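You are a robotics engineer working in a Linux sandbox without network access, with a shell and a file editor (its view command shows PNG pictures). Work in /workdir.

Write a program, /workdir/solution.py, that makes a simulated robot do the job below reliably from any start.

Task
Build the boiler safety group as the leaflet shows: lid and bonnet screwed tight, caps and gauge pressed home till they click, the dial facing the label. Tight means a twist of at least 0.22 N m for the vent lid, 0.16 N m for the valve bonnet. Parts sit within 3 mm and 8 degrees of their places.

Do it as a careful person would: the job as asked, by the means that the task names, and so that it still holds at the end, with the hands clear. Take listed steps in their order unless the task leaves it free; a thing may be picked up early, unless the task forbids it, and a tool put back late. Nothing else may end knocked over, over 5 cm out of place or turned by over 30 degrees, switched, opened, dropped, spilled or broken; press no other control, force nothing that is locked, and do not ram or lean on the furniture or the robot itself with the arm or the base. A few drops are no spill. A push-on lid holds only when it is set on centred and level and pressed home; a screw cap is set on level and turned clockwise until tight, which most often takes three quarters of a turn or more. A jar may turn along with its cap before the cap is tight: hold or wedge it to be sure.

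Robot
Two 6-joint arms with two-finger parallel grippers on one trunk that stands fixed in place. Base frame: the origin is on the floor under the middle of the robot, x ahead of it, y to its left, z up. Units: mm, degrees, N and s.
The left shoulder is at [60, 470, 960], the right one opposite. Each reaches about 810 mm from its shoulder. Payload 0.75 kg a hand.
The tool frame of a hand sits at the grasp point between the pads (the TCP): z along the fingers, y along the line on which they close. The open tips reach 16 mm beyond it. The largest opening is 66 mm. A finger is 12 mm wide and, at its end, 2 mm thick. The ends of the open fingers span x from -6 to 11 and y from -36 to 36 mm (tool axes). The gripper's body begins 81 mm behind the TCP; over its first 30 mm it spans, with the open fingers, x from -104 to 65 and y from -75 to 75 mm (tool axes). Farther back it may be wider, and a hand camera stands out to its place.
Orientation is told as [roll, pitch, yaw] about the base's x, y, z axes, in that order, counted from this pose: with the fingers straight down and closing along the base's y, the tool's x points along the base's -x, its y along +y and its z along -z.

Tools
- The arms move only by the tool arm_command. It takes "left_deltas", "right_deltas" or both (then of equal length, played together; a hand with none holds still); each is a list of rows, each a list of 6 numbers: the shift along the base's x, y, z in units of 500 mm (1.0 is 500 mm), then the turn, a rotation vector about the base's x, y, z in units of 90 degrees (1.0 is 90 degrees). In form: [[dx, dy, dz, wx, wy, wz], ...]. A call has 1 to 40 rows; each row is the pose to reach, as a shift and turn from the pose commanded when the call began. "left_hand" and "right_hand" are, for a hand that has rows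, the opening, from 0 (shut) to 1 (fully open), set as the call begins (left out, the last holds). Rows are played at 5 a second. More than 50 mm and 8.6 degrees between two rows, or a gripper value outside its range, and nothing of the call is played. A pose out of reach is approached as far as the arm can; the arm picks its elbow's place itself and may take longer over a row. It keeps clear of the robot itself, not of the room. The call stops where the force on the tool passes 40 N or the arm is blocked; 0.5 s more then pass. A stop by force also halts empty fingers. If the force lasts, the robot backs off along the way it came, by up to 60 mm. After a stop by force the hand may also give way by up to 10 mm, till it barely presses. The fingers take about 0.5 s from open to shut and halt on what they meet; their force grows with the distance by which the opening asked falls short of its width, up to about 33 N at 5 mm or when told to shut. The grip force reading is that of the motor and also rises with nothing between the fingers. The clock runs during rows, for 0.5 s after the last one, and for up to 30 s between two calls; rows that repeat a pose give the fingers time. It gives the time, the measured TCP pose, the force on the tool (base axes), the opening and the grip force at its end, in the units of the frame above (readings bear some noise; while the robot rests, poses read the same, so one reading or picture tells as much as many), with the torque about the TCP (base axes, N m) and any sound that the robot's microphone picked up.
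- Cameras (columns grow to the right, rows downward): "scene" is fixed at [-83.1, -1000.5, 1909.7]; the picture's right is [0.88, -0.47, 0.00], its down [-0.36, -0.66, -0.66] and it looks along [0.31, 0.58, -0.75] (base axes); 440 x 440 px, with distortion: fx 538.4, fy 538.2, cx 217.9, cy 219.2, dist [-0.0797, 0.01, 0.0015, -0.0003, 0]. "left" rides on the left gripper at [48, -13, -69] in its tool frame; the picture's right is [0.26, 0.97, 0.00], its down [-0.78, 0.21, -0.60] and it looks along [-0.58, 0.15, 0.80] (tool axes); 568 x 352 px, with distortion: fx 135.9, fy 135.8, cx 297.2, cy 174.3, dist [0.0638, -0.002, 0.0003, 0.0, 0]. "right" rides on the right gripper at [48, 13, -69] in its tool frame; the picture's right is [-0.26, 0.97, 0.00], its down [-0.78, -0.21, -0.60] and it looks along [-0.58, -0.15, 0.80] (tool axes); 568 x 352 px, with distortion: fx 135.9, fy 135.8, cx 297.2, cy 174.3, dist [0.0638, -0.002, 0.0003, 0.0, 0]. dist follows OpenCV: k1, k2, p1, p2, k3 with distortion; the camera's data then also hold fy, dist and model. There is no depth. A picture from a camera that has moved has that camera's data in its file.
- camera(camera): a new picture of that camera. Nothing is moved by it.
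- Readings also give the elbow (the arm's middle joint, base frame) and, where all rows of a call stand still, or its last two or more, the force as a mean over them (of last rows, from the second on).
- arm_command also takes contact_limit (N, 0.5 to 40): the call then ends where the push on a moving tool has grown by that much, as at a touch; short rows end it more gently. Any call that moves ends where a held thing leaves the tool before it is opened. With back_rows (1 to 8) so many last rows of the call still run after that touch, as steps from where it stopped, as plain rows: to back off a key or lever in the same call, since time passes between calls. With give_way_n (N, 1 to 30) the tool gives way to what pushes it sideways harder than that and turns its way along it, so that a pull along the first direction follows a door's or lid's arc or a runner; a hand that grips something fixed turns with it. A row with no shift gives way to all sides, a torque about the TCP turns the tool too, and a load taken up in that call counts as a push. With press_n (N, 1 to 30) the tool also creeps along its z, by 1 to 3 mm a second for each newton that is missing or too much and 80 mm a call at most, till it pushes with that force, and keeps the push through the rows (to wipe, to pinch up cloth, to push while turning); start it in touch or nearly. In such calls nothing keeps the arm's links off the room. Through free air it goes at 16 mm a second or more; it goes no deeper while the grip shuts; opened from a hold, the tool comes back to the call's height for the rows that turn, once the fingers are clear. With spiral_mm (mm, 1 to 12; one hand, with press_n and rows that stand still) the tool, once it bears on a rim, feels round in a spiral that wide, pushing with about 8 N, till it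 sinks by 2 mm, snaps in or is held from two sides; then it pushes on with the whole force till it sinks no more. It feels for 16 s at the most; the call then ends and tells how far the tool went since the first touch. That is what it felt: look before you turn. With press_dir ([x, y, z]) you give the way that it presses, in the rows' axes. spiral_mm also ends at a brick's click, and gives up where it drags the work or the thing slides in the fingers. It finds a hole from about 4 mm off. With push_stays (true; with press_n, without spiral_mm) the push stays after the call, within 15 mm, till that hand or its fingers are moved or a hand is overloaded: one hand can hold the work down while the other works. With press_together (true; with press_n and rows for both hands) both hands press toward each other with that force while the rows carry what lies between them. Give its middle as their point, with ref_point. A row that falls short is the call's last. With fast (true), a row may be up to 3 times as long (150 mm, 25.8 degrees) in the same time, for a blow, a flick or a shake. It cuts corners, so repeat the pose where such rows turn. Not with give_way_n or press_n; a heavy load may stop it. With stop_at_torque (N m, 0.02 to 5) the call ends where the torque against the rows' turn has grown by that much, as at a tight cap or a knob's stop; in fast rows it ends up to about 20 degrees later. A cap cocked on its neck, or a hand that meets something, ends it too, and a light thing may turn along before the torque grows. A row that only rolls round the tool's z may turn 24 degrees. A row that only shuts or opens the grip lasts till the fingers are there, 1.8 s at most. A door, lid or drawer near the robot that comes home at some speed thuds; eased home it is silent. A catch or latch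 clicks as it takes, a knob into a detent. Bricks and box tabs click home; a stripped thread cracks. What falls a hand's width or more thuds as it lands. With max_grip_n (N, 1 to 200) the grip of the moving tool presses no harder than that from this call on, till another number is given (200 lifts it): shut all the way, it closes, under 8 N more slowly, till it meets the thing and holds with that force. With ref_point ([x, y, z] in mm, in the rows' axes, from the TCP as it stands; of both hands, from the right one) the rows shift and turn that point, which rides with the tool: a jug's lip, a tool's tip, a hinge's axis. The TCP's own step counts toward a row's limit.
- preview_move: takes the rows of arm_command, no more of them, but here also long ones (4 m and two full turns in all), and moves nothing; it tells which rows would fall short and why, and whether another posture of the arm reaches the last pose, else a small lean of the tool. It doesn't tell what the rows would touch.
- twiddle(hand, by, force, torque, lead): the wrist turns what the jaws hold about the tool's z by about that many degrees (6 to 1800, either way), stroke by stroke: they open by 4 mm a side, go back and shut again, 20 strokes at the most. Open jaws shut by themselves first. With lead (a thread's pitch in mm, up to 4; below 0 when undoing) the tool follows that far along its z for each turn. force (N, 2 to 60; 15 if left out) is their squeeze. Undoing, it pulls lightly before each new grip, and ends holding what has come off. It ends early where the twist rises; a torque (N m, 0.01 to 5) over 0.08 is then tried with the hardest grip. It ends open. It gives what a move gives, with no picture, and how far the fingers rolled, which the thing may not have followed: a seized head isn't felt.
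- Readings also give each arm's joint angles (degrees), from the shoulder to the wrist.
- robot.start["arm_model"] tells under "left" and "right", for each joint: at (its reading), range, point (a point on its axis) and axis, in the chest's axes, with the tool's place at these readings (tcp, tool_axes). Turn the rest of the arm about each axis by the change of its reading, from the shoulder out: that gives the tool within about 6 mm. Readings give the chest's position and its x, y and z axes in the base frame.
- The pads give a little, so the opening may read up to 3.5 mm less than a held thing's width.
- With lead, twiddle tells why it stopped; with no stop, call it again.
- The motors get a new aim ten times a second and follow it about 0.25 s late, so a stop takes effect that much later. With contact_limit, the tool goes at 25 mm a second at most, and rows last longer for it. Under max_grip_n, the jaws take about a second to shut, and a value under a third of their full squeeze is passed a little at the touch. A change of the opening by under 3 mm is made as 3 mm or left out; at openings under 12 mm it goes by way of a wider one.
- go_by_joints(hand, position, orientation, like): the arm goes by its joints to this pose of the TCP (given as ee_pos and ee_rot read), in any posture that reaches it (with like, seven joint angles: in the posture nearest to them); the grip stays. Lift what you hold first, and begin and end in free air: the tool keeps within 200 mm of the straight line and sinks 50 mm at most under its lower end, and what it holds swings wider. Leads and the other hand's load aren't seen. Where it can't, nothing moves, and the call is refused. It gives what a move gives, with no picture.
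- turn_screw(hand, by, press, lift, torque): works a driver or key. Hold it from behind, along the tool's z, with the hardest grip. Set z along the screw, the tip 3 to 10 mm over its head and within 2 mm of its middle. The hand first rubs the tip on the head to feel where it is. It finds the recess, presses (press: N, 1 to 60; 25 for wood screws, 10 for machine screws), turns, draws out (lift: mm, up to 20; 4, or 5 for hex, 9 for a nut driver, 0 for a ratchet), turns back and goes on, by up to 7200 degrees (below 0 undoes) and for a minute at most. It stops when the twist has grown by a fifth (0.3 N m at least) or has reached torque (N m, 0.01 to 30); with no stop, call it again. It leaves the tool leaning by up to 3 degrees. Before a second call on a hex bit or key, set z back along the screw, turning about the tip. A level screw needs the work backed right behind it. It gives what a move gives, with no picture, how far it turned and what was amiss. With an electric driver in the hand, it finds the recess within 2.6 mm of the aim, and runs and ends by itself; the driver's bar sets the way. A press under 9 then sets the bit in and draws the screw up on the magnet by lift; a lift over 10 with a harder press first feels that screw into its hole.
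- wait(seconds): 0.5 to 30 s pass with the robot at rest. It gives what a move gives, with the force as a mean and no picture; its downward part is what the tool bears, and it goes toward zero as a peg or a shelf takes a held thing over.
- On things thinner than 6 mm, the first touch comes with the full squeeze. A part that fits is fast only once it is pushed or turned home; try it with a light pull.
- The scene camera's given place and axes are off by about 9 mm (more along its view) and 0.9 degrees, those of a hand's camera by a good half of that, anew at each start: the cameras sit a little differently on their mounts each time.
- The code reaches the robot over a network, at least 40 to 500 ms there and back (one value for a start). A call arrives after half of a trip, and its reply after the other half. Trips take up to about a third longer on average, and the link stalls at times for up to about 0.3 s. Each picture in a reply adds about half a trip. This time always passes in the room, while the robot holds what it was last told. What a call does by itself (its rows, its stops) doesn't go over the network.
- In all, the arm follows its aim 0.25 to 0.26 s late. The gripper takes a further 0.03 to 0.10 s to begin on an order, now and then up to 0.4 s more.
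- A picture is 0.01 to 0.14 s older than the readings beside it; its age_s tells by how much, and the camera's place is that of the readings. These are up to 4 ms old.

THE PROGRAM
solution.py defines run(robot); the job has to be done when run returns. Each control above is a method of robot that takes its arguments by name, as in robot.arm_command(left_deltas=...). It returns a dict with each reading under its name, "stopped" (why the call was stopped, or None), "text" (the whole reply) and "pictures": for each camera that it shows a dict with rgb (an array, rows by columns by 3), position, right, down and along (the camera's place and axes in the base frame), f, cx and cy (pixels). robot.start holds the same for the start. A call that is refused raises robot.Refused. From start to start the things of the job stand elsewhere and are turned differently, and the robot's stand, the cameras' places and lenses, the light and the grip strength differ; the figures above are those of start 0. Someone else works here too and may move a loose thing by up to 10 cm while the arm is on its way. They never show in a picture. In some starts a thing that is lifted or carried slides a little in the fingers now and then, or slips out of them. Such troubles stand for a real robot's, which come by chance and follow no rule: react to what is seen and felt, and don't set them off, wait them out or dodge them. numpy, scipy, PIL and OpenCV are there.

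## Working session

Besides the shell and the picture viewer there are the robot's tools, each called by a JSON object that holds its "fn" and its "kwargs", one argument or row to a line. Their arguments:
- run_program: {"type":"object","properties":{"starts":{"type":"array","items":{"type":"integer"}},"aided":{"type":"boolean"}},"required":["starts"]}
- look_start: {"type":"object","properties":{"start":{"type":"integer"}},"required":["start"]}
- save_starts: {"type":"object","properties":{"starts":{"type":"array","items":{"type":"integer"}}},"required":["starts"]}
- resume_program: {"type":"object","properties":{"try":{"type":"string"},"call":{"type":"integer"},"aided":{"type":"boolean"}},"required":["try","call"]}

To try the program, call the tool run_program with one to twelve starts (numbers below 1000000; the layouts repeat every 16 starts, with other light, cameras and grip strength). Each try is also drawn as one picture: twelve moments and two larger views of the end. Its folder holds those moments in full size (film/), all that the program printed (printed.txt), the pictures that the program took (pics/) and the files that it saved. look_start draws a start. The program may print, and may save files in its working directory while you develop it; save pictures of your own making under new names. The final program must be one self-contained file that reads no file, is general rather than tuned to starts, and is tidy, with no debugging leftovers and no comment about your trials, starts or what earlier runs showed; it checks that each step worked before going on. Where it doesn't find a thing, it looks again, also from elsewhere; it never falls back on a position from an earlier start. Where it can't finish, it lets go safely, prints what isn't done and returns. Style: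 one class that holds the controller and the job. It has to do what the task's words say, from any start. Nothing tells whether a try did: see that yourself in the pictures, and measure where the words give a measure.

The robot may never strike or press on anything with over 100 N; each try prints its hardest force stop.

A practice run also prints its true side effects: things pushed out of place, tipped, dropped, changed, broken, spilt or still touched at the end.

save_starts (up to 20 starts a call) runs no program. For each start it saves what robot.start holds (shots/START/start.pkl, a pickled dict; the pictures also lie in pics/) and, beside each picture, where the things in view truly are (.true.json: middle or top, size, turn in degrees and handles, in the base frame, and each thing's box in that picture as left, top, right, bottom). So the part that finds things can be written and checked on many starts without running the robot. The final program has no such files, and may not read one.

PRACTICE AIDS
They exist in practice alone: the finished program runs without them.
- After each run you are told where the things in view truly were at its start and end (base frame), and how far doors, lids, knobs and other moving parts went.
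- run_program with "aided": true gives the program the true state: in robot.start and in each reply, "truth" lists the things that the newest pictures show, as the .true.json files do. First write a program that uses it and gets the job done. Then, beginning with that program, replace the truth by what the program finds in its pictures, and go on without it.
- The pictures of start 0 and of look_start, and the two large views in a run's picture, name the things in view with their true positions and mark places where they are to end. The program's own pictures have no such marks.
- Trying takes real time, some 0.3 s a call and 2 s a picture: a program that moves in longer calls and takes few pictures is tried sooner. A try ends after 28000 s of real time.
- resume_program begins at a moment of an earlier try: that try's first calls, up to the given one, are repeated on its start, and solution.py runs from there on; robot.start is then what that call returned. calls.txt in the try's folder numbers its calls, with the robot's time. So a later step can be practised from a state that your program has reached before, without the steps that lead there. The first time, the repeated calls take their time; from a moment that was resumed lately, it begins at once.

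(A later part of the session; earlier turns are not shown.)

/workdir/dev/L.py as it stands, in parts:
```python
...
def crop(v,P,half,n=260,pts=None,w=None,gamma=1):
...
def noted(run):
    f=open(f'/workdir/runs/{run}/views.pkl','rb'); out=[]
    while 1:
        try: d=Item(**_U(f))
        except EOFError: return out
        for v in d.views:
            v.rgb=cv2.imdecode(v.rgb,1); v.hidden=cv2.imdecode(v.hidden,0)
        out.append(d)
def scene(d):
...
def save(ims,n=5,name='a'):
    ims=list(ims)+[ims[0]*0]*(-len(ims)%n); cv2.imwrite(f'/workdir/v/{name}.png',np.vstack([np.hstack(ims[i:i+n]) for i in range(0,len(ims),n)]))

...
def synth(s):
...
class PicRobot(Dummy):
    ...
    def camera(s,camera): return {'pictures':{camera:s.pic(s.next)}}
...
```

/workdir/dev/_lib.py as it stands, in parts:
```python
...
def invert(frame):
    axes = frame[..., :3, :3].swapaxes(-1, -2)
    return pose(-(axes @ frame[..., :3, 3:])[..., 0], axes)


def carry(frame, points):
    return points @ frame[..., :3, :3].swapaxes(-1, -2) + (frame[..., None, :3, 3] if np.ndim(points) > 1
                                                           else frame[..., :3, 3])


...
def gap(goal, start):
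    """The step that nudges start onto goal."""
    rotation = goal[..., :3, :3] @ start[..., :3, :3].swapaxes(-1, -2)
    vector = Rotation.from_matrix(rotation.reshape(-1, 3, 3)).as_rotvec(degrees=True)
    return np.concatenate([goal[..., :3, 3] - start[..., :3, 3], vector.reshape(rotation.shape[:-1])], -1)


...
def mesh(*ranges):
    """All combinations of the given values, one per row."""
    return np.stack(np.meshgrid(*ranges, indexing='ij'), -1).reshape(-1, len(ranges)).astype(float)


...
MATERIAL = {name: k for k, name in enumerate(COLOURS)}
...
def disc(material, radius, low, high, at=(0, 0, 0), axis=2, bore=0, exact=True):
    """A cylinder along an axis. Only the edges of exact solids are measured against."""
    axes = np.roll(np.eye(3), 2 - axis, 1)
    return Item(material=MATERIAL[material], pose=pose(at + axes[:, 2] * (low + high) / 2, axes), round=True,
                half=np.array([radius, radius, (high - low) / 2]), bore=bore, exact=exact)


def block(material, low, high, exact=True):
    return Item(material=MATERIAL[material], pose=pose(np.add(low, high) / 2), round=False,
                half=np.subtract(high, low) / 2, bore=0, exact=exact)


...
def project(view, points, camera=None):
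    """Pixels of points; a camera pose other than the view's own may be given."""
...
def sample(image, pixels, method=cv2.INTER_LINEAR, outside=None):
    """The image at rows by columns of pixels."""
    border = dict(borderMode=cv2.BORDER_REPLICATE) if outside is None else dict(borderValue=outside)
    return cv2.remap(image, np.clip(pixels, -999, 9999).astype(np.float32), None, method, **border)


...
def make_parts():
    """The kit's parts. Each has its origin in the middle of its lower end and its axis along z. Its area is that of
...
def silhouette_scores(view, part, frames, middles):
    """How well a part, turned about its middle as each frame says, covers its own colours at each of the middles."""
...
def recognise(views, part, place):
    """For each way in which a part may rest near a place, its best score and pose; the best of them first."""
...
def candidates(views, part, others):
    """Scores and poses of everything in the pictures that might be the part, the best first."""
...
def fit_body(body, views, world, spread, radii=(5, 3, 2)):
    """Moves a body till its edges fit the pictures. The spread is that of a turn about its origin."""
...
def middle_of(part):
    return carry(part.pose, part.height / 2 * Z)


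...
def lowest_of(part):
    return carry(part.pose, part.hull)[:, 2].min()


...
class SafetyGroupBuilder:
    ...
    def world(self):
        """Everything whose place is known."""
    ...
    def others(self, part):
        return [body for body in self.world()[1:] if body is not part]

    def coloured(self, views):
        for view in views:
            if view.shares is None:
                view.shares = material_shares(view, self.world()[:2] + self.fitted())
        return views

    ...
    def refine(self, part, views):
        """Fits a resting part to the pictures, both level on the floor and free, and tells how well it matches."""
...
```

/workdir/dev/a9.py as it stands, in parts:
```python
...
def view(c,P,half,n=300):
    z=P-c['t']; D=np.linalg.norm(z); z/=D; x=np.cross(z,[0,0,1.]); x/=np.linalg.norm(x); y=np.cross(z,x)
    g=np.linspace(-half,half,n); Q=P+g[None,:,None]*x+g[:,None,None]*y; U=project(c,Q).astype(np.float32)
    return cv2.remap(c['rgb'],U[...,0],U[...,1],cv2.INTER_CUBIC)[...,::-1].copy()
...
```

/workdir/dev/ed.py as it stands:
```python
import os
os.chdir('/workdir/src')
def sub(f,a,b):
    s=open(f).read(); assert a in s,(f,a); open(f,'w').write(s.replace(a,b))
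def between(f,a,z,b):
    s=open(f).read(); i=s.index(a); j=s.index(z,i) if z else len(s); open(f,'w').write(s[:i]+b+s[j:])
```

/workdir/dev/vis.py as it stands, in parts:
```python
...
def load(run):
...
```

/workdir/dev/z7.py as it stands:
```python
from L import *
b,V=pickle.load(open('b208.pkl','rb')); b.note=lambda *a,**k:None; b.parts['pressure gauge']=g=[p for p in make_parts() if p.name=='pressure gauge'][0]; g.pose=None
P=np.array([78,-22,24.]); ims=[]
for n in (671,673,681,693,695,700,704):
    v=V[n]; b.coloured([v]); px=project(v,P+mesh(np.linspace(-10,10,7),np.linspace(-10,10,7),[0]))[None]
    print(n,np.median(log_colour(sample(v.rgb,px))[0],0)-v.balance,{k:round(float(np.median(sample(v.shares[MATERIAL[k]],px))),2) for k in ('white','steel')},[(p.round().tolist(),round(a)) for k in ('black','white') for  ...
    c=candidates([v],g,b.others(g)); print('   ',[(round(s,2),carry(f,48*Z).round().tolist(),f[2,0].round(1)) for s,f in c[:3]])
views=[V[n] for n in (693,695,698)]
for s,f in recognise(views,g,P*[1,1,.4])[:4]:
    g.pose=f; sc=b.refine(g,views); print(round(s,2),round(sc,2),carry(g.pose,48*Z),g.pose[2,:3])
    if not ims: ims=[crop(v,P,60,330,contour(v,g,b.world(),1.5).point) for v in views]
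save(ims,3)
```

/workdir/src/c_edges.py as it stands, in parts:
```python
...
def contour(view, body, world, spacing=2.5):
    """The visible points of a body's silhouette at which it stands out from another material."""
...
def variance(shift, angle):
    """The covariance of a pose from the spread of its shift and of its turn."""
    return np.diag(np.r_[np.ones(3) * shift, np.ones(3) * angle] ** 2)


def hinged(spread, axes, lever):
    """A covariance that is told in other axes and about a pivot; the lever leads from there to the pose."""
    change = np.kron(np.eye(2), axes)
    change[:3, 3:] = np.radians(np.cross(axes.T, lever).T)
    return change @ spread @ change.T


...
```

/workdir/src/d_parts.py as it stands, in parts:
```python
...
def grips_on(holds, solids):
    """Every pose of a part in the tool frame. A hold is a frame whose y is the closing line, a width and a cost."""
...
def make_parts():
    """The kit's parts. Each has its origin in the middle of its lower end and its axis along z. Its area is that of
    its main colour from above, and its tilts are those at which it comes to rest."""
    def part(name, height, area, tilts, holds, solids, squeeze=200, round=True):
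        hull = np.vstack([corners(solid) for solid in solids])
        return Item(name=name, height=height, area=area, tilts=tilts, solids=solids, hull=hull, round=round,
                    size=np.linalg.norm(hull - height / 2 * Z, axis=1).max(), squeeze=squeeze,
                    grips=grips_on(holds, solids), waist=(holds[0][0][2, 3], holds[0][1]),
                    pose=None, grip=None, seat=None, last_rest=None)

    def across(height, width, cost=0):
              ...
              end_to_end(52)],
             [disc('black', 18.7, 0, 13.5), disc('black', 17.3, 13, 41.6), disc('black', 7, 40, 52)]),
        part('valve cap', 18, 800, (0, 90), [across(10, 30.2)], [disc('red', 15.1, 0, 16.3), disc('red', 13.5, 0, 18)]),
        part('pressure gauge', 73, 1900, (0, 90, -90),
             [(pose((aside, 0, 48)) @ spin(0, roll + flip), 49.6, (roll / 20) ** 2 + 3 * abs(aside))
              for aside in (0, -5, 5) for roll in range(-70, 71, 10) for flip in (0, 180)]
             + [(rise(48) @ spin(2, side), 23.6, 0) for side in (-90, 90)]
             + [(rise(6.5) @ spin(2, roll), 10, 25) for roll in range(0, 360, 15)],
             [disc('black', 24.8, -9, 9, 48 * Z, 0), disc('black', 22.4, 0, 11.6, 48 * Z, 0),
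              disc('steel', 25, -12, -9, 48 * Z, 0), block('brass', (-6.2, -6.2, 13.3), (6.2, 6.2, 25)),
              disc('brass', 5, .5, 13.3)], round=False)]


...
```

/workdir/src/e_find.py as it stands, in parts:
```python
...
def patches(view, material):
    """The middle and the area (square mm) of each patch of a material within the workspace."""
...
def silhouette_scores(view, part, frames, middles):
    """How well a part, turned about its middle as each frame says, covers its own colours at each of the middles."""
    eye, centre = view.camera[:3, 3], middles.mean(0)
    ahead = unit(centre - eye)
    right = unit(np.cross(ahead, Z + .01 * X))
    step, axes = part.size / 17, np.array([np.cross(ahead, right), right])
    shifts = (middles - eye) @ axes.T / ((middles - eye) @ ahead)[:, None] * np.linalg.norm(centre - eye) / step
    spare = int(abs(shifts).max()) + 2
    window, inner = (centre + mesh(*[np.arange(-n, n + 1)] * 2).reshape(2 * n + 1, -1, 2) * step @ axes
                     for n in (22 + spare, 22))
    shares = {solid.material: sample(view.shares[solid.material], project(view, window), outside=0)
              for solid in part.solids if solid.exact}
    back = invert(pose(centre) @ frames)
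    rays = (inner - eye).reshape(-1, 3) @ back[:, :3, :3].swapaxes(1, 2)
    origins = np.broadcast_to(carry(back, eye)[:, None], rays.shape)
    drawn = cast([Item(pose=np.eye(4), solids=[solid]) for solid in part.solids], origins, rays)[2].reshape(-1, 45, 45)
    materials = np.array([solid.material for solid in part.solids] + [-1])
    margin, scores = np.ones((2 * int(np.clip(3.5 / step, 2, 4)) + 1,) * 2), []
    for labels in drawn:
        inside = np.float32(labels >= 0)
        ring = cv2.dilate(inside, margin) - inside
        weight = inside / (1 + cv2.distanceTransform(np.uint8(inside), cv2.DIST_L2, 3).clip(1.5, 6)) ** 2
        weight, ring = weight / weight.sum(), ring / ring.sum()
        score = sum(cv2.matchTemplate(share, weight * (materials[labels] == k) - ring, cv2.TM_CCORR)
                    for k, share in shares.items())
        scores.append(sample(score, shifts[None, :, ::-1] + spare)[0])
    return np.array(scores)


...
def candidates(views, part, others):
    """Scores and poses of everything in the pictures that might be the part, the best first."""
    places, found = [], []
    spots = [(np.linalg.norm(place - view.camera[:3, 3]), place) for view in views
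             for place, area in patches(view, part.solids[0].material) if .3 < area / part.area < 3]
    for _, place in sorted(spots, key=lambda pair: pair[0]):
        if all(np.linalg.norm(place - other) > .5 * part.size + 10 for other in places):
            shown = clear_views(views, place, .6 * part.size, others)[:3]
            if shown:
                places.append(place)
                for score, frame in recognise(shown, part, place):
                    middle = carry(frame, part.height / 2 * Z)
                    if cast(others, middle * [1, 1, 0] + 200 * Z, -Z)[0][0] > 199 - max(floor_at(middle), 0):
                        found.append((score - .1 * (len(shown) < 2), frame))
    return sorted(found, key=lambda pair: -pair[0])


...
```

```bash
cd /workdir/dev; cat > e1.py <<'E'
from ed import *
sub('d_parts.py','''             [disc('black', 24.8, -9, 9, 48 * Z, 0), disc('black', 22.4, 0, 11.6, 48 * Z, 0),
              disc('steel', 25, -12, -9, 48 * Z, 0), block('brass', (-6.2, -6.2, 13.3), (6.2, 6.2, 25)),
              disc('brass', 5, .5, 13.3)], round=False)]''','''             [disc('black', 24.8, -9, 9, 48 * Z, 0), disc('white', 24.7, -12.1, -11, 48 * Z, 0),
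              disc('black', 22.4, 0, 11.6, 48 * Z, 0), disc('steel', 25, -12, -9, 48 * Z, 0),
              block('brass', (-6.2, -6.2, 13.3), (6.2, 6.2, 25)), disc('brass', 5, .5, 13.3)], round=False)]''')
sub('e_find.py','''    spots = [(np.linalg.norm(place - view.camera[:3, 3]), place) for view in views
             for place, area in patches(view, part.solids[0].material) if .3 < area / part.area < 3]''','''    spots = [(np.linalg.norm(place - view.camera[:3, 3]), place) for view in views for material in part.colours
             for place, area in patches(view, material) if .3 < area / part.area < 3]''')
sub('d_parts.py','''                    grips=grips_on(holds, solids), waist=(holds[0][0][2, 3], holds[0][1]),
                    pose=None, grip=None, seat=None, last_rest=None)''','''                    grips=grips_on(holds, solids), waist=(holds[0][0][2, 3], holds[0][1]),
                    colours={solid.material for solid in solids[:2]}, pose=None, grip=None, seat=None, last_rest=None)''')
sub('d_parts.py','''Its area is that of
    its main colour from above, and its tilts''','''Its area is that of
    its main colours from above, and its tilts''')
E
python e1.py; sed -i "s/^views=\[V\[n\] for n in (693,695,698)\]/views=b.coloured([V[n] for n in (693,695,698)])/" z7.py; python z7.py
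```

```text
671 [0.22 0.01 0.27] {'white': 0.98, 'steel': 0.44} [([63.0, -38.0, 10.0], 724), ([95.0, -30.0, 10.0], 1900), ([56.0, 17.0, 10.0], 22)]
    [(np.float64(0.28), [83.0, -32.0, 18.0], np.float64(-1.0)), (np.float64(0.23), [88.0, -30.0, 9.0], np.float64(-1.0)), (np.float64(0.17), [89.0, -32.0, 15.0], np.float64(-1.0))]
673 [0.29 0.   0.25] {'white': 0.98, 'steel': 0.43} [([62.0, -43.0, 10.0], 772), ([92.0, -31.0, 10.0], 2268)]
    [(np.float64(0.23), [88.0, -30.0, 12.0], np.float64(-1.0)), (np.float64(0.2), [87.0, -32.0, 15.0], np.float64(-1.0)), (np.float64(0.19), [86.0, -32.0, 18.0], np.float64(-1.0))]
681 [0.28 0.01 0.26] {'white': 0.98, 'steel': 0.44} [([79.0, -55.0, 10.0], 85), ([55.0, 6.0, 10.0], 41), ([87.0, -29.0, 10.0], 2445)]
    []
693 [0.2  0.01 0.26] {'white': 0.98, 'steel': 0.45} [([60.0, -41.0, 10.0], 750), ([74.0, -12.0, 10.0], 17), ([93.0, -30.0, 10.0], 1985)]
    [(np.float64(0.24), [83.0, -32.0, 18.0], np.float64(-1.0)), (np.float64(0.22), [86.0, -30.0, 12.0], np.float64(-1.0)), (np.float64(0.18), [89.0, -32.0, 12.0], np.float64(-1.0))]
695 [0.24 0.01 0.26] {'white': 0.98, 'steel': 0.44} [([63.0, -49.0, 10.0], 986), ([90.0, -27.0, 10.0], 2146)]
    [(np.float64(0.23), [83.0, -30.0, 15.0], np.float64(-1.0)), (np.float64(0.22), [88.0, -29.0, 9.0], np.float64(-1.0)), (np.float64(0.21), [86.0, -32.0, 15.0], np.float64(-1.0))]
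700 [0.22 0.01 0.26] {'white': 0.98, 'steel': 0.44} [([61.0, -44.0, 10.0], 893), ([91.0, -28.0, 10.0], 2082)]
    [(np.float64(0.2), [86.0, -30.0, 12.0], np.float64(-1.0)), (np.float64(0.2), [84.0, -33.0, 18.0], np.float64(-1.0)), (np.float64(0.19), [89.0, -30.0, 12.0], np.float64(-1.0))]
704 [0.28 0.01 0.26] {'white': 0.98, 'steel': 0.44} [([65.0, -44.0, 10.0], 731), ([50.0, -4.0, 10.0], 71), ([88.0, -28.0, 10.0], 2284)]
    [(np.float64(0.25), [89.0, -30.0, 9.0], np.float64(-1.0)), (np.float64(0.23), [88.0, -32.0, 12.0], np.float64(-1.0)), (np.float64(0.22), [84.0, -32.0, 18.0], np.float64(-1.0))]
0.35 0.42 [ 87.91 -30.49  11.49] [-1.   -0.01 -0.01]
0.34 0.42 [ 87.98 -30.48  11.48] [-1.   -0.01 -0.01]
0.29 0.42 [ 87.97 -30.5   11.5 ] [-1.   -0.01 -0.01]
-0.02 0.03 [ 88.96 -31.43  33.23] [-0.49  0.13  0.86]
```

View /workdir/v/a.png

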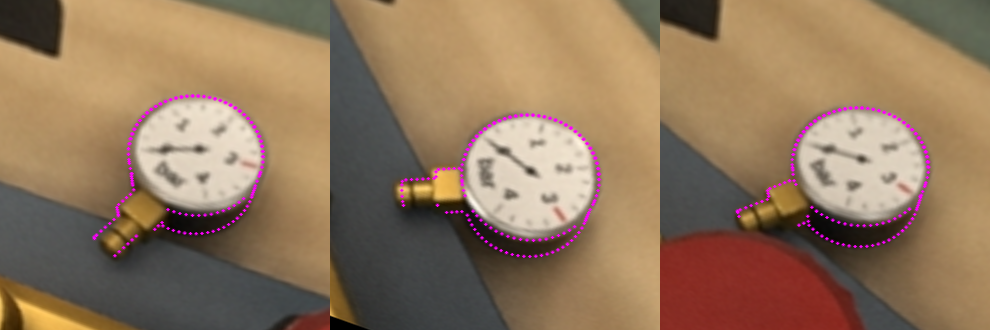

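```bash
cd /workdir/dev; sed -n 150,185p ../src/c_edges.py; cat > z8.py <<'E'
from L import *
b,V=pickle.load(open('b208.pkl','rb')); b.note=lambda *a,**k:None; b.parts['pressure gauge']=g=[p for p in make_parts() if p.name=='pressure gauge'][0]; g.pose=None
P=np.array([78,-22,24.]); ims=[]
views=b.coloured([V[n] for n in (693,695,698)])
for rad in (24.7,23):
  g.solids[1].half[:2]=rad
  R=recognise(views,g,P*[1,1,.4])
  for s,f in R[:3]:
    g.pose=f; mid=middle_of(g)
    fit=fit_body(g,views,b.world(),hinged(variance(3,7),np.eye(3),f[:3,3]-mid),(5,4,3,2,2))
    cov=[silhouette_scores(v,g,(pose(-middle_of(g))@g.pose)[None],middle_of(g)+mesh([-.5,.5],[-.5,.5],[0])).max().round(2) for v in views]
    print(rad,round(s,2),f[2,:3],'->',carry(g.pose,48*Z),g.pose[2,:3],round(fit.support,2),cov,lowest_of(g))
    if s==R[0][0]: ims+=[crop(v,P,50,400,contour(v,g,b.world(),1.5).point) for v in views]
v=views[0]
for ks in (('brass','white','black'),('steel','steel','steel')):
    w=Item(**vars(v)); w.rgb=np.stack([v.shares[MATERIAL[k]] for k in ks],-1)*255; ims.append(crop(w,P,50,400))
save(ims,4)
E
python z8.py
```

```text
def edge_motion(edges, pivot):
    """Pixels that each edge point moves per mm and degree of its body's motion about the pivot."""
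    push = edges.normal * edges.gain[:, None]
    return np.c_[push, np.radians(np.cross(edges.point - pivot, push))]


def align(frame, spread, measure, radii):
    """Moves a pose, known to the given covariance, till the edges that measure(pose, radius) finds fit it.
    Columns of the edges' motion beyond the sixth stand for errors of the measurement, each with a spread of 1."""
    start, fit = frame, None
    for radius in radii:
        motion, offset, trust = measure(frame, radius)
        step, firmness, noise = np.zeros(motion.shape[1]), np.eye(motion.shape[1]), max(.7, radius / 3)
        firmness[:6, :6] = np.linalg.inv(spread)
        for _ in range(6):
            weight = trust / (1 + ((offset - motion @ step) / max(.8, .5 * radius)) ** 2) ** 2
            lever = motion.T * weight / noise ** 2
            step = np.linalg.solve(lever @ motion + firmness, lever @ offset + firmness[:, :6] @ gap(start, frame))
        frame = nudge(frame, step[:6])
        fit = Item(pose=frame, information=lever @ motion, pull=lever @ (offset - motion @ step), count=len(offset),
                   support=weight.sum() / max(len(offset), 1))
    return fit


def behind_fingers(origin, directions, opening):
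    """Which rays, given in the tool frame, run through a finger."""
    hit = np.zeros(len(directions), bool)
    for side in (-1, 1):
        start, ways = origin * [1, side, 1] - Y * opening / 2, (directions * [1, side, 1]).astype(np.float32)
        for front, back in zip(FINGER, FINGER[1:]):
            slope = (back - front)[1:] / (back - front)[0]
            signs = np.array([-1, 1, -1, 1])
            faces = np.vstack([signs[:, None] * np.c_[np.eye(2)[[0, 0, 1, 1]], -slope], Z, -Z])
            limits = np.r_[signs * (front[1:] - slope * front[0]), front[0], -back[0]]
24.7 0.35 [-0.98  0.   -0.17] -> [ 86.19 -31.5   13.88] [-0.99 -0.08 -0.08] 0.44 [np.float32(0.39), np.float32(0.39), np.float32(0.43)] -0.1350966201611925
24.7 0.34 [-1.  0.  0.] -> [ 87.29 -30.85  11.8 ] [-1.   -0.07 -0.05] 0.46 [np.float32(0.37), np.float32(0.36), np.float32(0.4)] -1.6970050333803268
24.7 0.29 [-0.98  0.    0.17] -> [ 87.35 -30.92  11.93] [-1.   -0.08 -0.01] 0.46 [np.float32(0.36), np.float32(0.35), np.float32(0.39)] -1.5152151632184783
23 0.35 [-0.98  0.   -0.17] -> [ 85.95 -31.27  13.28] [-0.99 -0.07 -0.15] 0.39 [np.float32(0.34), np.float32(0.36), np.float32(0.4)] -1.799611336580874
23 0.33 [-1.  0.  0.] -> [ 86.43 -31.15  12.52] [-0.99 -0.08 -0.13] 0.39 [np.float32(0.33), np.float32(0.33), np.float32(0.38)] -2.3293697902564467
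23 0.29 [-0.98  0.    0.17] -> [ 86.31 -31.4   13.04] [-0.99 -0.08 -0.12] 0.38 [np.float32(0.34), np.float32(0.35), np.float32(0.4)] -1.7048209737339555
```

View /workdir/v/a.png

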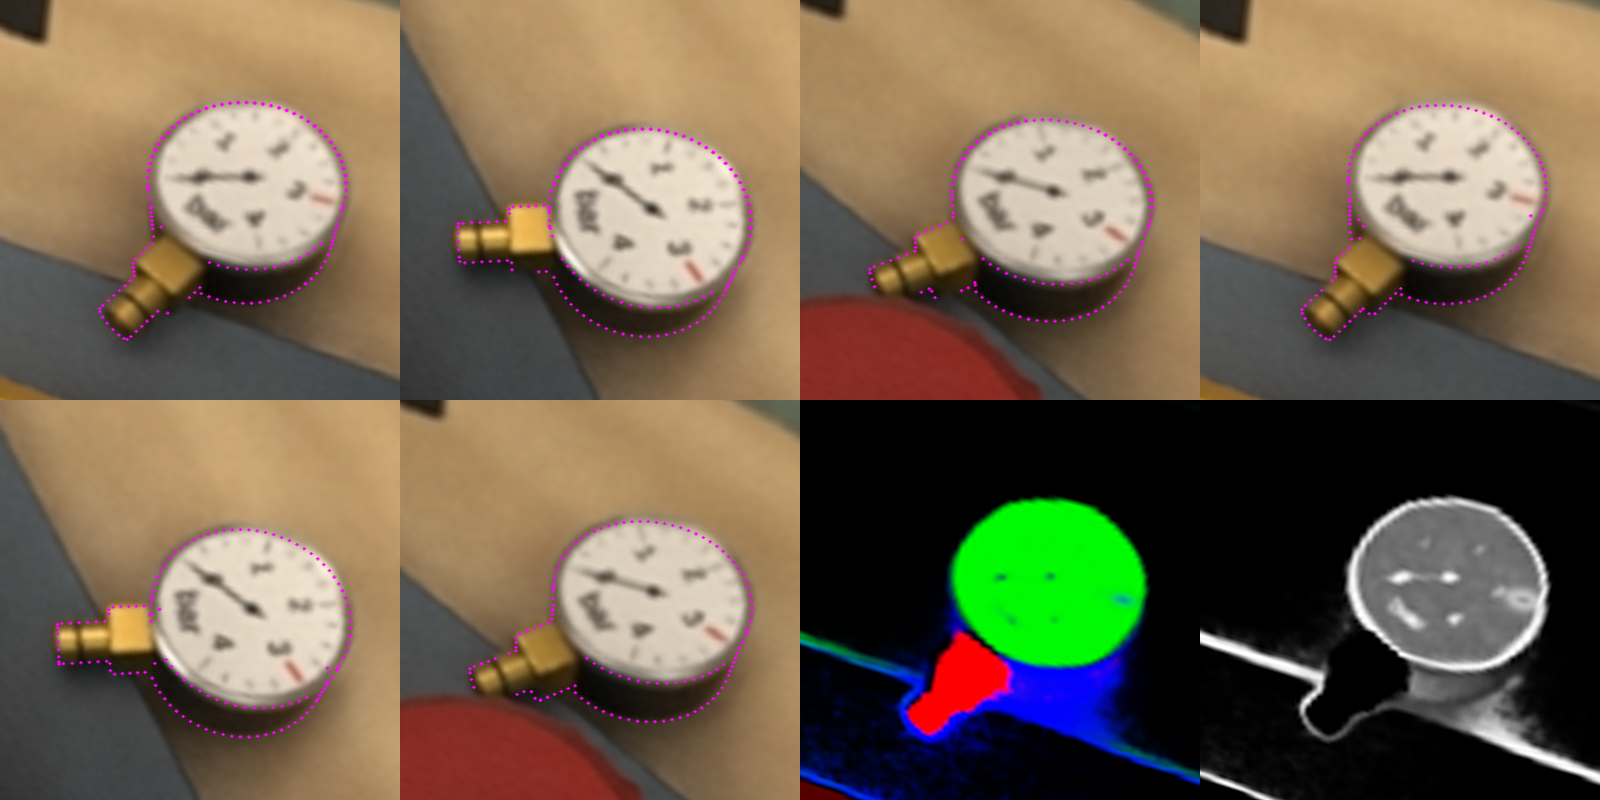

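```bash
cd /workdir/dev; cat > e1.py <<'E'
from ed import *
sub('d_parts.py','''             [disc('black', 24.8, -9, 9, 48 * Z, 0), disc('white', 24.7, -12.1, -11, 48 * Z, 0),
              disc('black', 22.4, 0, 11.6, 48 * Z, 0), disc('steel', 25, -12, -9, 48 * Z, 0),
              block('brass', (-6.2, -6.2, 13.3), (6.2, 6.2, 25)), disc('brass', 5, .5, 13.3)], round=False)]''','''             [disc('black', 24.8, -9, 9, 48 * Z, 0), disc('white', 25, -12, -9, 48 * Z, 0),
              disc('black', 22.4, 0, 11.6, 48 * Z, 0), block('brass', (-6.2, -6.2, 13.3), (6.2, 6.2, 25)),
              disc('brass', 5, .5, 13.3)], round=False)]''')
E
python e1.py; python z7.py | tail -18 | cut -c1-200; cat > z9.py <<'E'
from L import *
import copy
B=synth(2); B.note=lambda *a,**k:None
for run in sorted(glob.glob('/workdir/runs/0[34][159]_start1[6-9]*'))[::2]:
    run=run.split('/')[-1]
    try: N=noted(run)
    except FileNotFoundError: continue
    for d in N:
        if d.name!='pressure gauge' or d.tag not in('find','load','seat'): continue
        part,world=scene(d); start=part.pose; out=[]
        B.parts={p.name:p for p in world[2:]}; B.stand=world[1]
        for p in B.parts.values():
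            if p.name in d.seated: p.seat=invert(d.stand)@p.pose
        for m in ('steel','white'):
            part.solids[1].material=MATERIAL[m]; part.pose=start
            if d.tag=='find':
                sc=B.refine(part,d.views); c=candidates(d.views,part,B.others(part)); out.append(f"{m} {sc:.2f} cand {c[0][0] if c else 0:.2f} {gap(part.pose,start).round(1)}")
            else:
                f=fit_body(part,d.views,world,variance(1,2),(3,2,2)); out.append(f"{m} {f.support:.2f} {gap(part.pose,start).round(1)}")
        print(run[-3:],d.n,d.tag,' | '.join(out))
E
python z9.py > o1.txt; grep find o1.txt | head -30; grep -v find o1.txt | awk 'NR%4==0' | head -24
```

```text
671 [0.22 0.01 0.27] {'white': 0.98, 'steel': 0.44} [([63.0, -38.0, 10.0], 724), ([95.0, -30.0, 10.0], 1900), ([56.0, 17.0, 10.0], 22)]
    [(np.float64(0.37), [83.0, -32.0, 18.0], np.float64(-1.0)), (np.float64(0.35), [91.0, -29.0, 9.0], np.float64(-1.0)), (np.float64(0.33), [88.0, -30.0, 9.0], np.float64(-1.0))]
673 [0.29 0.   0.25] {'white': 0.98, 'steel': 0.43} [([62.0, -43.0, 10.0], 772), ([92.0, -31.0, 10.0], 2268)]
    [(np.float64(0.38), [88.0, -30.0, 12.0], np.float64(-1.0)), (np.float64(0.37), [86.0, -30.0, 12.0], np.float64(-1.0)), (np.float64(0.31), [87.0, -32.0, 12.0], np.float64(-1.0))]
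681 [0.28 0.01 0.26] {'white': 0.98, 'steel': 0.44} [([79.0, -55.0, 10.0], 85), ([55.0, 6.0, 10.0], 41), ([87.0, -29.0, 10.0], 2445)]
    []
693 [0.2  0.01 0.26] {'white': 0.98, 'steel': 0.45} [([60.0, -41.0, 10.0], 750), ([74.0, -12.0, 10.0], 17), ([93.0, -30.0, 10.0], 1985)]
    [(np.float64(0.35), [89.0, -32.0, 12.0], np.float64(-1.0)), (np.float64(0.33), [83.0, -32.0, 15.0], np.float64(-1.0)), (np.float64(0.31), [86.0, -30.0, 12.0], np.float64(-1.0))]
695 [0.24 0.01 0.26] {'white': 0.98, 'steel': 0.44} [([63.0, -49.0, 10.0], 986), ([90.0, -27.0, 10.0], 2146)]
    [(np.float64(0.36), [88.0, -29.0, 9.0], np.float64(-1.0)), (np.float64(0.36), [86.0, -31.0, 15.0], np.float64(-1.0)), (np.float64(0.33), [87.0, -31.0, 12.0], np.float64(-1.0))]
700 [0.22 0.01 0.26] {'white': 0.98, 'steel': 0.44} [([61.0, -44.0, 10.0], 893), ([91.0, -28.0, 10.0], 2082)]
    [(np.float64(0.36), [89.0, -30.0, 12.0], np.float64(-1.0)), (np.float64(0.31), [84.0, -33.0, 18.0], np.float64(-1.0)), (np.float64(0.31), [86.0, -30.0, 12.0], np.float64(-1.0))]
704 [0.28 0.01 0.26] {'white': 0.98, 'steel': 0.44} [([65.0, -44.0, 10.0], 731), ([50.0, -4.0, 10.0], 71), ([88.0, -28.0, 10.0], 2284)]
    [(np.float64(0.39), [84.0, -32.0, 18.0], np.float64(-1.0)), (np.float64(0.38), [87.0, -30.0, 12.0], np.float64(-1.0)), (np.float64(0.33), [86.0, -34.0, 18.0], np.float64(-1.0))]
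0.48 0.46 [ 88.01 -30.47  11.44] [-1.   -0.01 -0.02]
0.47 0.46 [ 88.05 -30.47  11.45] [-1.   -0.01 -0.02]
0.42 0.45 [ 87.94 -30.54  11.49] [-1.   -0.01 -0.01]
0.12 0.08 [ 82.68 -35.    47.48] [-0. -0.  1.]
161 502 find steel 0.62 cand 0.32 [ 0.  -0.  -0.  -0.1 -0.   0. ] | white 0.63 cand 0.35 [ 0.  -0.  -0.1  0.  -0.   0. ]
161 521 find steel 0.69 cand 0.67 [-0.1  0.   0.2 -0.2 -0.2 -0.1] | white 0.70 cand 0.70 [-0.  -0.   0.2 -0.2 -0.3 -0. ]
161 549 find steel 0.52 cand 0.00 [ 0.2  1.  -1.2  0.7  0.4  0.2] | white 0.53 cand 0.00 [ 0.1  0.9 -1.2  0.6  0.5  0. ]
164 479 find steel 0.67 cand 0.54 [-0. -0.  0. -0.  0. -0.] | white 0.70 cand 0.59 [-0. -0.  0.  0. -0. -0.]
164 499 find steel 0.70 cand 0.66 [-0.1  0.   0.2 -0.1 -0.5 -0.1] | white 0.71 cand 0.69 [-0.1 -0.   0.3 -0.1 -0.4 -0.1]
164 535 find steel 0.50 cand 0.00 [-0.   0.1  0.   0.1 -0.   0. ] | white 0.53 cand 0.00 [ 0.  -0.  -0.1 -0.   0.   0.1]
167 485 find steel 0.65 cand 0.53 [-0.  -0.   0.1 -0.1  0.  -0. ] | white 0.65 cand 0.54 [-0.  -0.   0.1 -0.  -0.   0. ]
167 503 find steel 0.70 cand 0.63 [-0.1  0.   0.3  0.1 -0.6  0.1] | white 0.72 cand 0.67 [-0.1  0.   0.3  0.1 -0.6  0.1]
167 529 find steel 0.53 cand 0.00 [-0. -0.  0.  0. -0.  0.] | white 0.53 cand 0.00 [ 0.   0.1 -0.1  0.   0.  -0.1]
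167 651 find steel -0.00 cand 0.00 [0. 0. 0. 0. 0. 0.] | white -0.00 cand 0.00 [0. 0. 0. 0. 0. 0.]
167 667 find steel 0.50 cand 0.00 [ 0.1 -1.8 -2.1 -0.7  1.  -0.6] | white 0.52 cand 0.00 [ 0.1 -1.9 -2.1 -0.8  1.  -0.6]
167 674 find steel 0.48 cand 0.48 [ 0.  -0.2 -0.2 -0.1  0.1 -0.1] | white 0.52 cand 0.48 [ 0.  -0.2 -0.2 -0.1  0.1 -0.1]
167 681 find steel 0.49 cand 0.19 [ 0.  -0.1  0.  -0.1 -0.  -0. ] | white 0.45 cand 0.21 [ 0.5 -7.1  0.3 -6.1 -0.5 -2.1]
167 688 find steel 0.47 cand 0.22 [-0.6 -2.4 -2.9  0.4  6.7  1.7] | white 0.48 cand 0.23 [-0.6 -2.4 -2.9  0.4  6.7  1.7]
167 695 find steel 0.42 cand 0.33 [ 0.  -1.2 -0.8 -0.3  1.6  0.6] | white 0.42 cand 0.32 [ 0.  -1.2 -0.8 -0.4  1.6  0.6]
167 702 find steel 0.49 cand 0.48 [ 0.  -0.1 -0.1 -0.1  0.2 -0. ] | white 0.50 cand 0.46 [-0.  -0.1 -0.1 -0.1  0.2 -0. ]
174 509 find steel 0.65 cand 0.57 [ 0.   0.   0.   0.1 -0.  -0. ] | white 0.68 cand 0.62 [-0.   0.   0.   0.1 -0.  -0. ]
174 530 find steel 0.70 cand 0.66 [-0.1 -0.   0.2 -0.1 -0.7 -0.1] | white 0.71 cand 0.68 [-0.1 -0.   0.2 -0.1 -0.6 -0.1]
174 548 find steel 0.70 cand 0.67 [-0.1  0.   0.3 -0.2 -0.4 -0.1] | white 0.71 cand 0.70 [-0.1  0.   0.3 -0.1 -0.5 -0.1]
174 576 find steel 0.52 cand 0.00 [ 0.  -0.1 -0.1 -0.   0.   0. ] | white 0.54 cand 0.00 [ 0.  -0.3 -0.4 -0.1  0.1  0.1]
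166 622 find steel 0.69 cand 0.09 [ 0. -0.  0.  0. -0. -0.] | white 0.70 cand 0.10 [ 0. -0.  0.  0. -0. -0.]
166 652 find steel 0.46 cand 0.05 [ 0.  0. -0. -0.  0.  0.] | white 0.48 cand 0.13 [-0.3  0.4  0.4  0.3  0.1  0.2]
170 535 find steel 0.60 cand 0.48 [-0.   0.   0.1 -0.2  0.1 -0. ] | white 0.61 cand 0.51 [-0.   0.   0.1 -0.2  0.1 -0. ]
170 554 find steel 0.70 cand 0.00 [-0.   0.1  0.3 -0.5 -0.5  0.1] | white 0.71 cand 0.00 [-0.   0.1  0.3 -0.5 -0.5  0.1]
170 583 find steel 0.54 cand 0.00 [-0.  0.  0.  0.  0. -0.] | white 0.55 cand 0.00 [ 0.  -0.  -0.1  0.1  0.  -0.1]
187 618 find steel 0.61 cand 0.27 [-0.1  0.   0.   0.   0.1  0. ] | white 0.55 cand 0.32 [-0.1  0.   0.   0.   0.1  0. ]
187 658 find steel 0.52 cand 0.06 [ 0.  0. -0.  0.  0.  0.] | white 0.54 cand 0.06 [ 0. -0. -0. -0.  0.  0.]
187 667 find steel 0.51 cand 0.05 [ 0. -0. -0. -0. -0. -0.] | white 0.52 cand 0.06 [-0. -0.  0. -0. -0. -0.]
187 676 find steel 0.52 cand 0.05 [-0.  0.  0.  0. -0.  0.] | white 0.54 cand 0.07 [-0.  0.  0.  0. -0.  0.]
187 685 find steel 0.51 cand 0.04 [-0.  0.  0.  0. -0.  0.] | white 0.53 cand 0.06 [-0.   0.1  0.1  0.  -0.   0. ]
161 560 load steel 0.54 [-0.1  0.1  0.1  0.  -0.1  0.1] | white 0.51 [-0.1  0.1  0.1  0.  -0.1  0.2]
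161 587 load steel 0.59 [-0.1  0.2 -0.   0.3  0.1 -0.1] | white 0.54 [-0.1  0.1 -0.   0.1  0.1 -0. ]
161 622 load steel 0.61 [ 0.  -0.  -0.   0.   0.  -0.4] | white 0.64 [ 0.  -0.  -0.   0.   0.1 -0.4]
164 511 load steel 0.63 [ 0.2  0.1  0.   0.3 -0.1 -0.9] | white 0.56 [ 0.2 -0.3  0.3 -0.7 -0.2  0.6]
164 552 load steel 0.66 [-0.   0.   0.   0.   0.   0.1] | white 0.47 [-0.5 -0.3  0.4 -1.   0.4  0.2]
164 587 load steel 0.64 [0. 0. 0. 0. 0. 0.] | white 0.46 [-0.3 -0.1  0.5 -0.7  0.2  0.3]
167 517 load steel 0.53 [ 0.1 -0.  -0.  -0.  -0.2  0. ] | white 0.53 [ 0.4 -0.   0.1  0.  -0.4 -0.1]
167 564 load steel 0.44 [-1.7  0.4  0.1  0.8  1.2  1.5] | white 0.43 [-1.7  0.2  0.2  0.6  1.3  1.4]
167 597 load steel 0.46 [ 0.  0. -0. -0. -0. -0.] | white 0.44 [-0.  -0.  -0.  -0.1  0.  -0.1]
167 630 load steel 0.48 [-0. -0.  0.  0.  0. -0.] | white 0.47 [-0.1 -0.1  0.  -0.1  0.1 -0. ]
174 563 load steel 0.43 [-0.  -0.   0.  -0.   0.1 -0.1] | white 0.47 [ 0.  -0.   0.2 -0.1  0.   0.3]
166 633 load steel 0.64 [-0.1 -0.  -0.1  0.   0.2 -1.1] | white 0.60 [-0.   0.   0.1 -0.1 -0.4 -0.7]
166 683 seat steel 0.75 [-0.4  0.   0.2 -0.   0.2  0. ] | white 0.73 [-0.4  0.   0.2 -0.1  0.3  0. ]
170 594 load steel 0.38 [-0.6 -0.1  0.3 -0.4  0.4 -0.5] | white 0.31 [-0.7  0.2  0.7 -0.2  0.5  0.1]
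187 632 load steel 0.60 [-0.  -0.   0.  -0.1  0.  -0.2] | white 0.58 [ 0.   0.   0.  -0.1 -0.1 -0.2]
187 724 seat steel 0.57 [-0.4 -0.   0.  -0.   0.4  0. ] | white 0.56 [-0.5  0.   0.  -0.1  0.5  0.2]
188 627 load steel 0.57 [ 0.2  0.   0.  -0.  -0.2  0. ] | white 0.50 [-0.2 -0.1  0.3 -0.3  0.2  0.4]
191 641 load steel 0.51 [-1.1  1.1  0.4  0.7  0.2  2.2] | white 0.50 [-1.1  1.1  0.4  0.7  0.2  2.1]
191 697 load steel 0.49 [ 1.4 -0.3 -0.1 -0.5 -1.6 -1.8] | white 0.46 [ 1.5 -0.3 -0.2 -0.5 -1.6 -1.8]
```

```bash
cd /workdir/dev; cat > e1.py <<'E'
from ed import *
sub('d_parts.py','''             [disc('black', 24.8, -9, 9, 48 * Z, 0), disc('white', 25, -12, -9, 48 * Z, 0),
              disc('black', 22.4, 0, 11.6, 48 * Z, 0), block('brass', (-6.2, -6.2, 13.3), (6.2, 6.2, 25)),
              disc('brass', 5, .5, 13.3)], round=False)]''','''             [disc('black', 24.8, -9, 9, 48 * Z, 0), disc('white', 24.3, -12.05, -11, 48 * Z, 0, exact=False),
              disc('black', 22.4, 0, 11.6, 48 * Z, 0), disc('steel', 25, -12, -9, 48 * Z, 0),
              block('brass', (-6.2, -6.2, 13.3), (6.2, 6.2, 25)), disc('brass', 5, .5, 13.3)], round=False)]''')
sub('e_find.py','''    shares = {solid.material: sample(view.shares[solid.material], project(view, window), outside=0)
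              for solid in part.solids if solid.exact}
''','''    shares = {solid.material: sample(view.shares[solid.material], project(view, window), outside=0)
              for solid in part.solids}
    any_share = np.max(list(shares.values()), 0)
''')
sub('e_find.py','''        score = sum(cv2.matchTemplate(share, weight * (materials[labels] == k) - ring, cv2.TM_CCORR)
                    for k, share in shares.items())
''','''        patterns = [(share, weight * (materials[labels] == k)) for k, share in shares.items()] + [(any_share, -ring)]
        score = sum(cv2.matchTemplate(share, pattern, cv2.TM_CCORR) for share, pattern in patterns)
''')
E
python e1.py; python z7.py | tail -18 | cut -c1-200 | grep -v white; sed -i "s/for m in ('steel','white'):/for m in ('white',):/" z9.py; python z9.py > o2.txt;  grep find o2.txt | head -30 | cut -c1-40 | paste - - -; grep -v find o2.txt | awk 'NR%4==0' | head -24
```

```text
    [(np.float64(0.39), [83.0, -32.0, 18.0], np.float64(-1.0)), (np.float64(0.35), [91.0, -29.0, 9.0], np.float64(-1.0)), (np.float64(0.34), [88.0, -30.0, 9.0], np.float64(-1.0))]
    [(np.float64(0.38), [88.0, -30.0, 12.0], np.float64(-1.0)), (np.float64(0.36), [86.0, -30.0, 12.0], np.float64(-1.0)), (np.float64(0.34), [87.0, -32.0, 12.0], np.float64(-1.0))]
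    []
    [(np.float64(0.36), [89.0, -32.0, 12.0], np.float64(-1.0)), (np.float64(0.35), [83.0, -32.0, 15.0], np.float64(-1.0)), (np.float64(0.34), [86.0, -33.0, 18.0], np.float64(-1.0))]
    [(np.float64(0.37), [86.0, -31.0, 15.0], np.float64(-1.0)), (np.float64(0.36), [88.0, -29.0, 9.0], np.float64(-1.0)), (np.float64(0.35), [87.0, -31.0, 12.0], np.float64(-1.0))]
    [(np.float64(0.36), [89.0, -30.0, 12.0], np.float64(-1.0)), (np.float64(0.33), [84.0, -33.0, 18.0], np.float64(-1.0)), (np.float64(0.33), [86.0, -30.0, 12.0], np.float64(-1.0))]
    [(np.float64(0.39), [84.0, -32.0, 18.0], np.float64(-1.0)), (np.float64(0.39), [87.0, -32.0, 15.0], np.float64(-1.0)), (np.float64(0.36), [86.0, -34.0, 18.0], np.float64(-1.0))]
0.49 0.44 [ 87.72 -30.47  11.49] [-1.   -0.02 -0.01]
0.48 0.44 [ 87.79 -30.5   11.47] [-1.   -0.02 -0.01]
0.43 0.44 [ 87.79 -30.51  11.46] [-1.   -0.02 -0.01]
0.11 0.07 [ 80.73 -34.52  47.46] [-0. -0.  1.]
161 502 find white 0.64 cand 0.39 [-0.5 	161 521 find white 0.71 cand 0.70 [-0.1 	161 549 find white 0.54 cand 0.00 [ 0.2 
164 479 find white 0.71 cand 0.59 [-0.  	164 499 find white 0.72 cand 0.69 [-0.1 	164 535 find white 0.52 cand 0.00 [-0.  
167 485 find white 0.67 cand 0.55 [-0.  	167 503 find white 0.72 cand 0.67 [-0.1 	167 529 find white 0.55 cand 0.00 [-0. -
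167 651 find white -0.00 cand 0.00 [0.  	167 667 find white 0.54 cand 0.00 [ 0.1 	167 674 find white 0.53 cand 0.50 [ 0.  
167 681 find white 0.51 cand 0.22 [ 0.  	167 688 find white 0.48 cand 0.24 [-0.6 	167 695 find white 0.42 cand 0.34 [ 0.  
167 702 find white 0.51 cand 0.50 [ 0.  	174 509 find white 0.68 cand 0.64 [-0.  	174 530 find white 0.71 cand 0.69 [-0.1 
174 548 find white 0.71 cand 0.70 [-0.1 	174 576 find white 0.54 cand 0.00 [ 0.  	166 622 find white 0.70 cand 0.15 [-0. -
166 652 find white 0.49 cand 0.15 [ 0.4 	170 535 find white 0.61 cand 0.54 [-0.  	170 554 find white 0.71 cand 0.00 [-0.  
170 583 find white 0.56 cand 0.00 [-0.  	187 618 find white 0.58 cand 0.40 [-0.1 	187 658 find white 0.54 cand 0.09 [ 0.  
187 667 find white 0.53 cand 0.08 [ 0. -	187 676 find white 0.55 cand 0.09 [-0.  	187 685 find white 0.54 cand 0.09 [-0.  
161 560 load white 0.54 [-0.1  0.1  0.1  0.  -0.1  0.1]
161 587 load white 0.59 [-0.1  0.2 -0.   0.3  0.1 -0.1]
161 622 load white 0.61 [ 0.  -0.  -0.   0.   0.  -0.4]
164 511 load white 0.64 [ 0.2 -0.2  0.2 -0.2 -0.2 -0.1]
164 552 load white 0.66 [ 0.2 -0.1  0.  -0.1 -0.1  0.3]
164 587 load white 0.63 [-0.  0.  0.  0.  0.  0.]
167 517 load white 0.53 [ 0.1 -0.  -0.  -0.  -0.2  0. ]
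167 564 load white 0.46 [ 0.2 -0.  -0.1 -0.1 -0.1 -0.1]
167 597 load white 0.49 [ 0.9 -0.  -0.2 -0.3 -0.6 -0.6]
167 630 load white 0.47 [ 0.9 -0.2 -0.1 -0.5 -0.7 -0.7]
174 563 load white 0.43 [-0.  -0.   0.  -0.   0.1 -0.1]
166 633 load white 0.67 [-0.1 -0.  -0.1  0.   0.2 -1.1]
166 683 seat white 0.75 [-0.4  0.   0.2 -0.   0.2  0. ]
170 594 load white 0.38 [-0.6 -0.1  0.3 -0.4  0.4 -0.5]
187 632 load white 0.63 [ 0.  -0.   0.  -0.2 -0.  -0.1]
187 724 seat white 0.55 [-0.3 -0.   0.1  0.   0.  -0.6]
188 627 load white 0.57 [ 0.2  0.   0.  -0.  -0.2  0. ]
191 641 load white 0.51 [-1.1  1.1  0.4  0.7  0.2  2.2]
191 697 load white 0.49 [ 1.4 -0.3 -0.1 -0.5 -1.6 -1.8]
```

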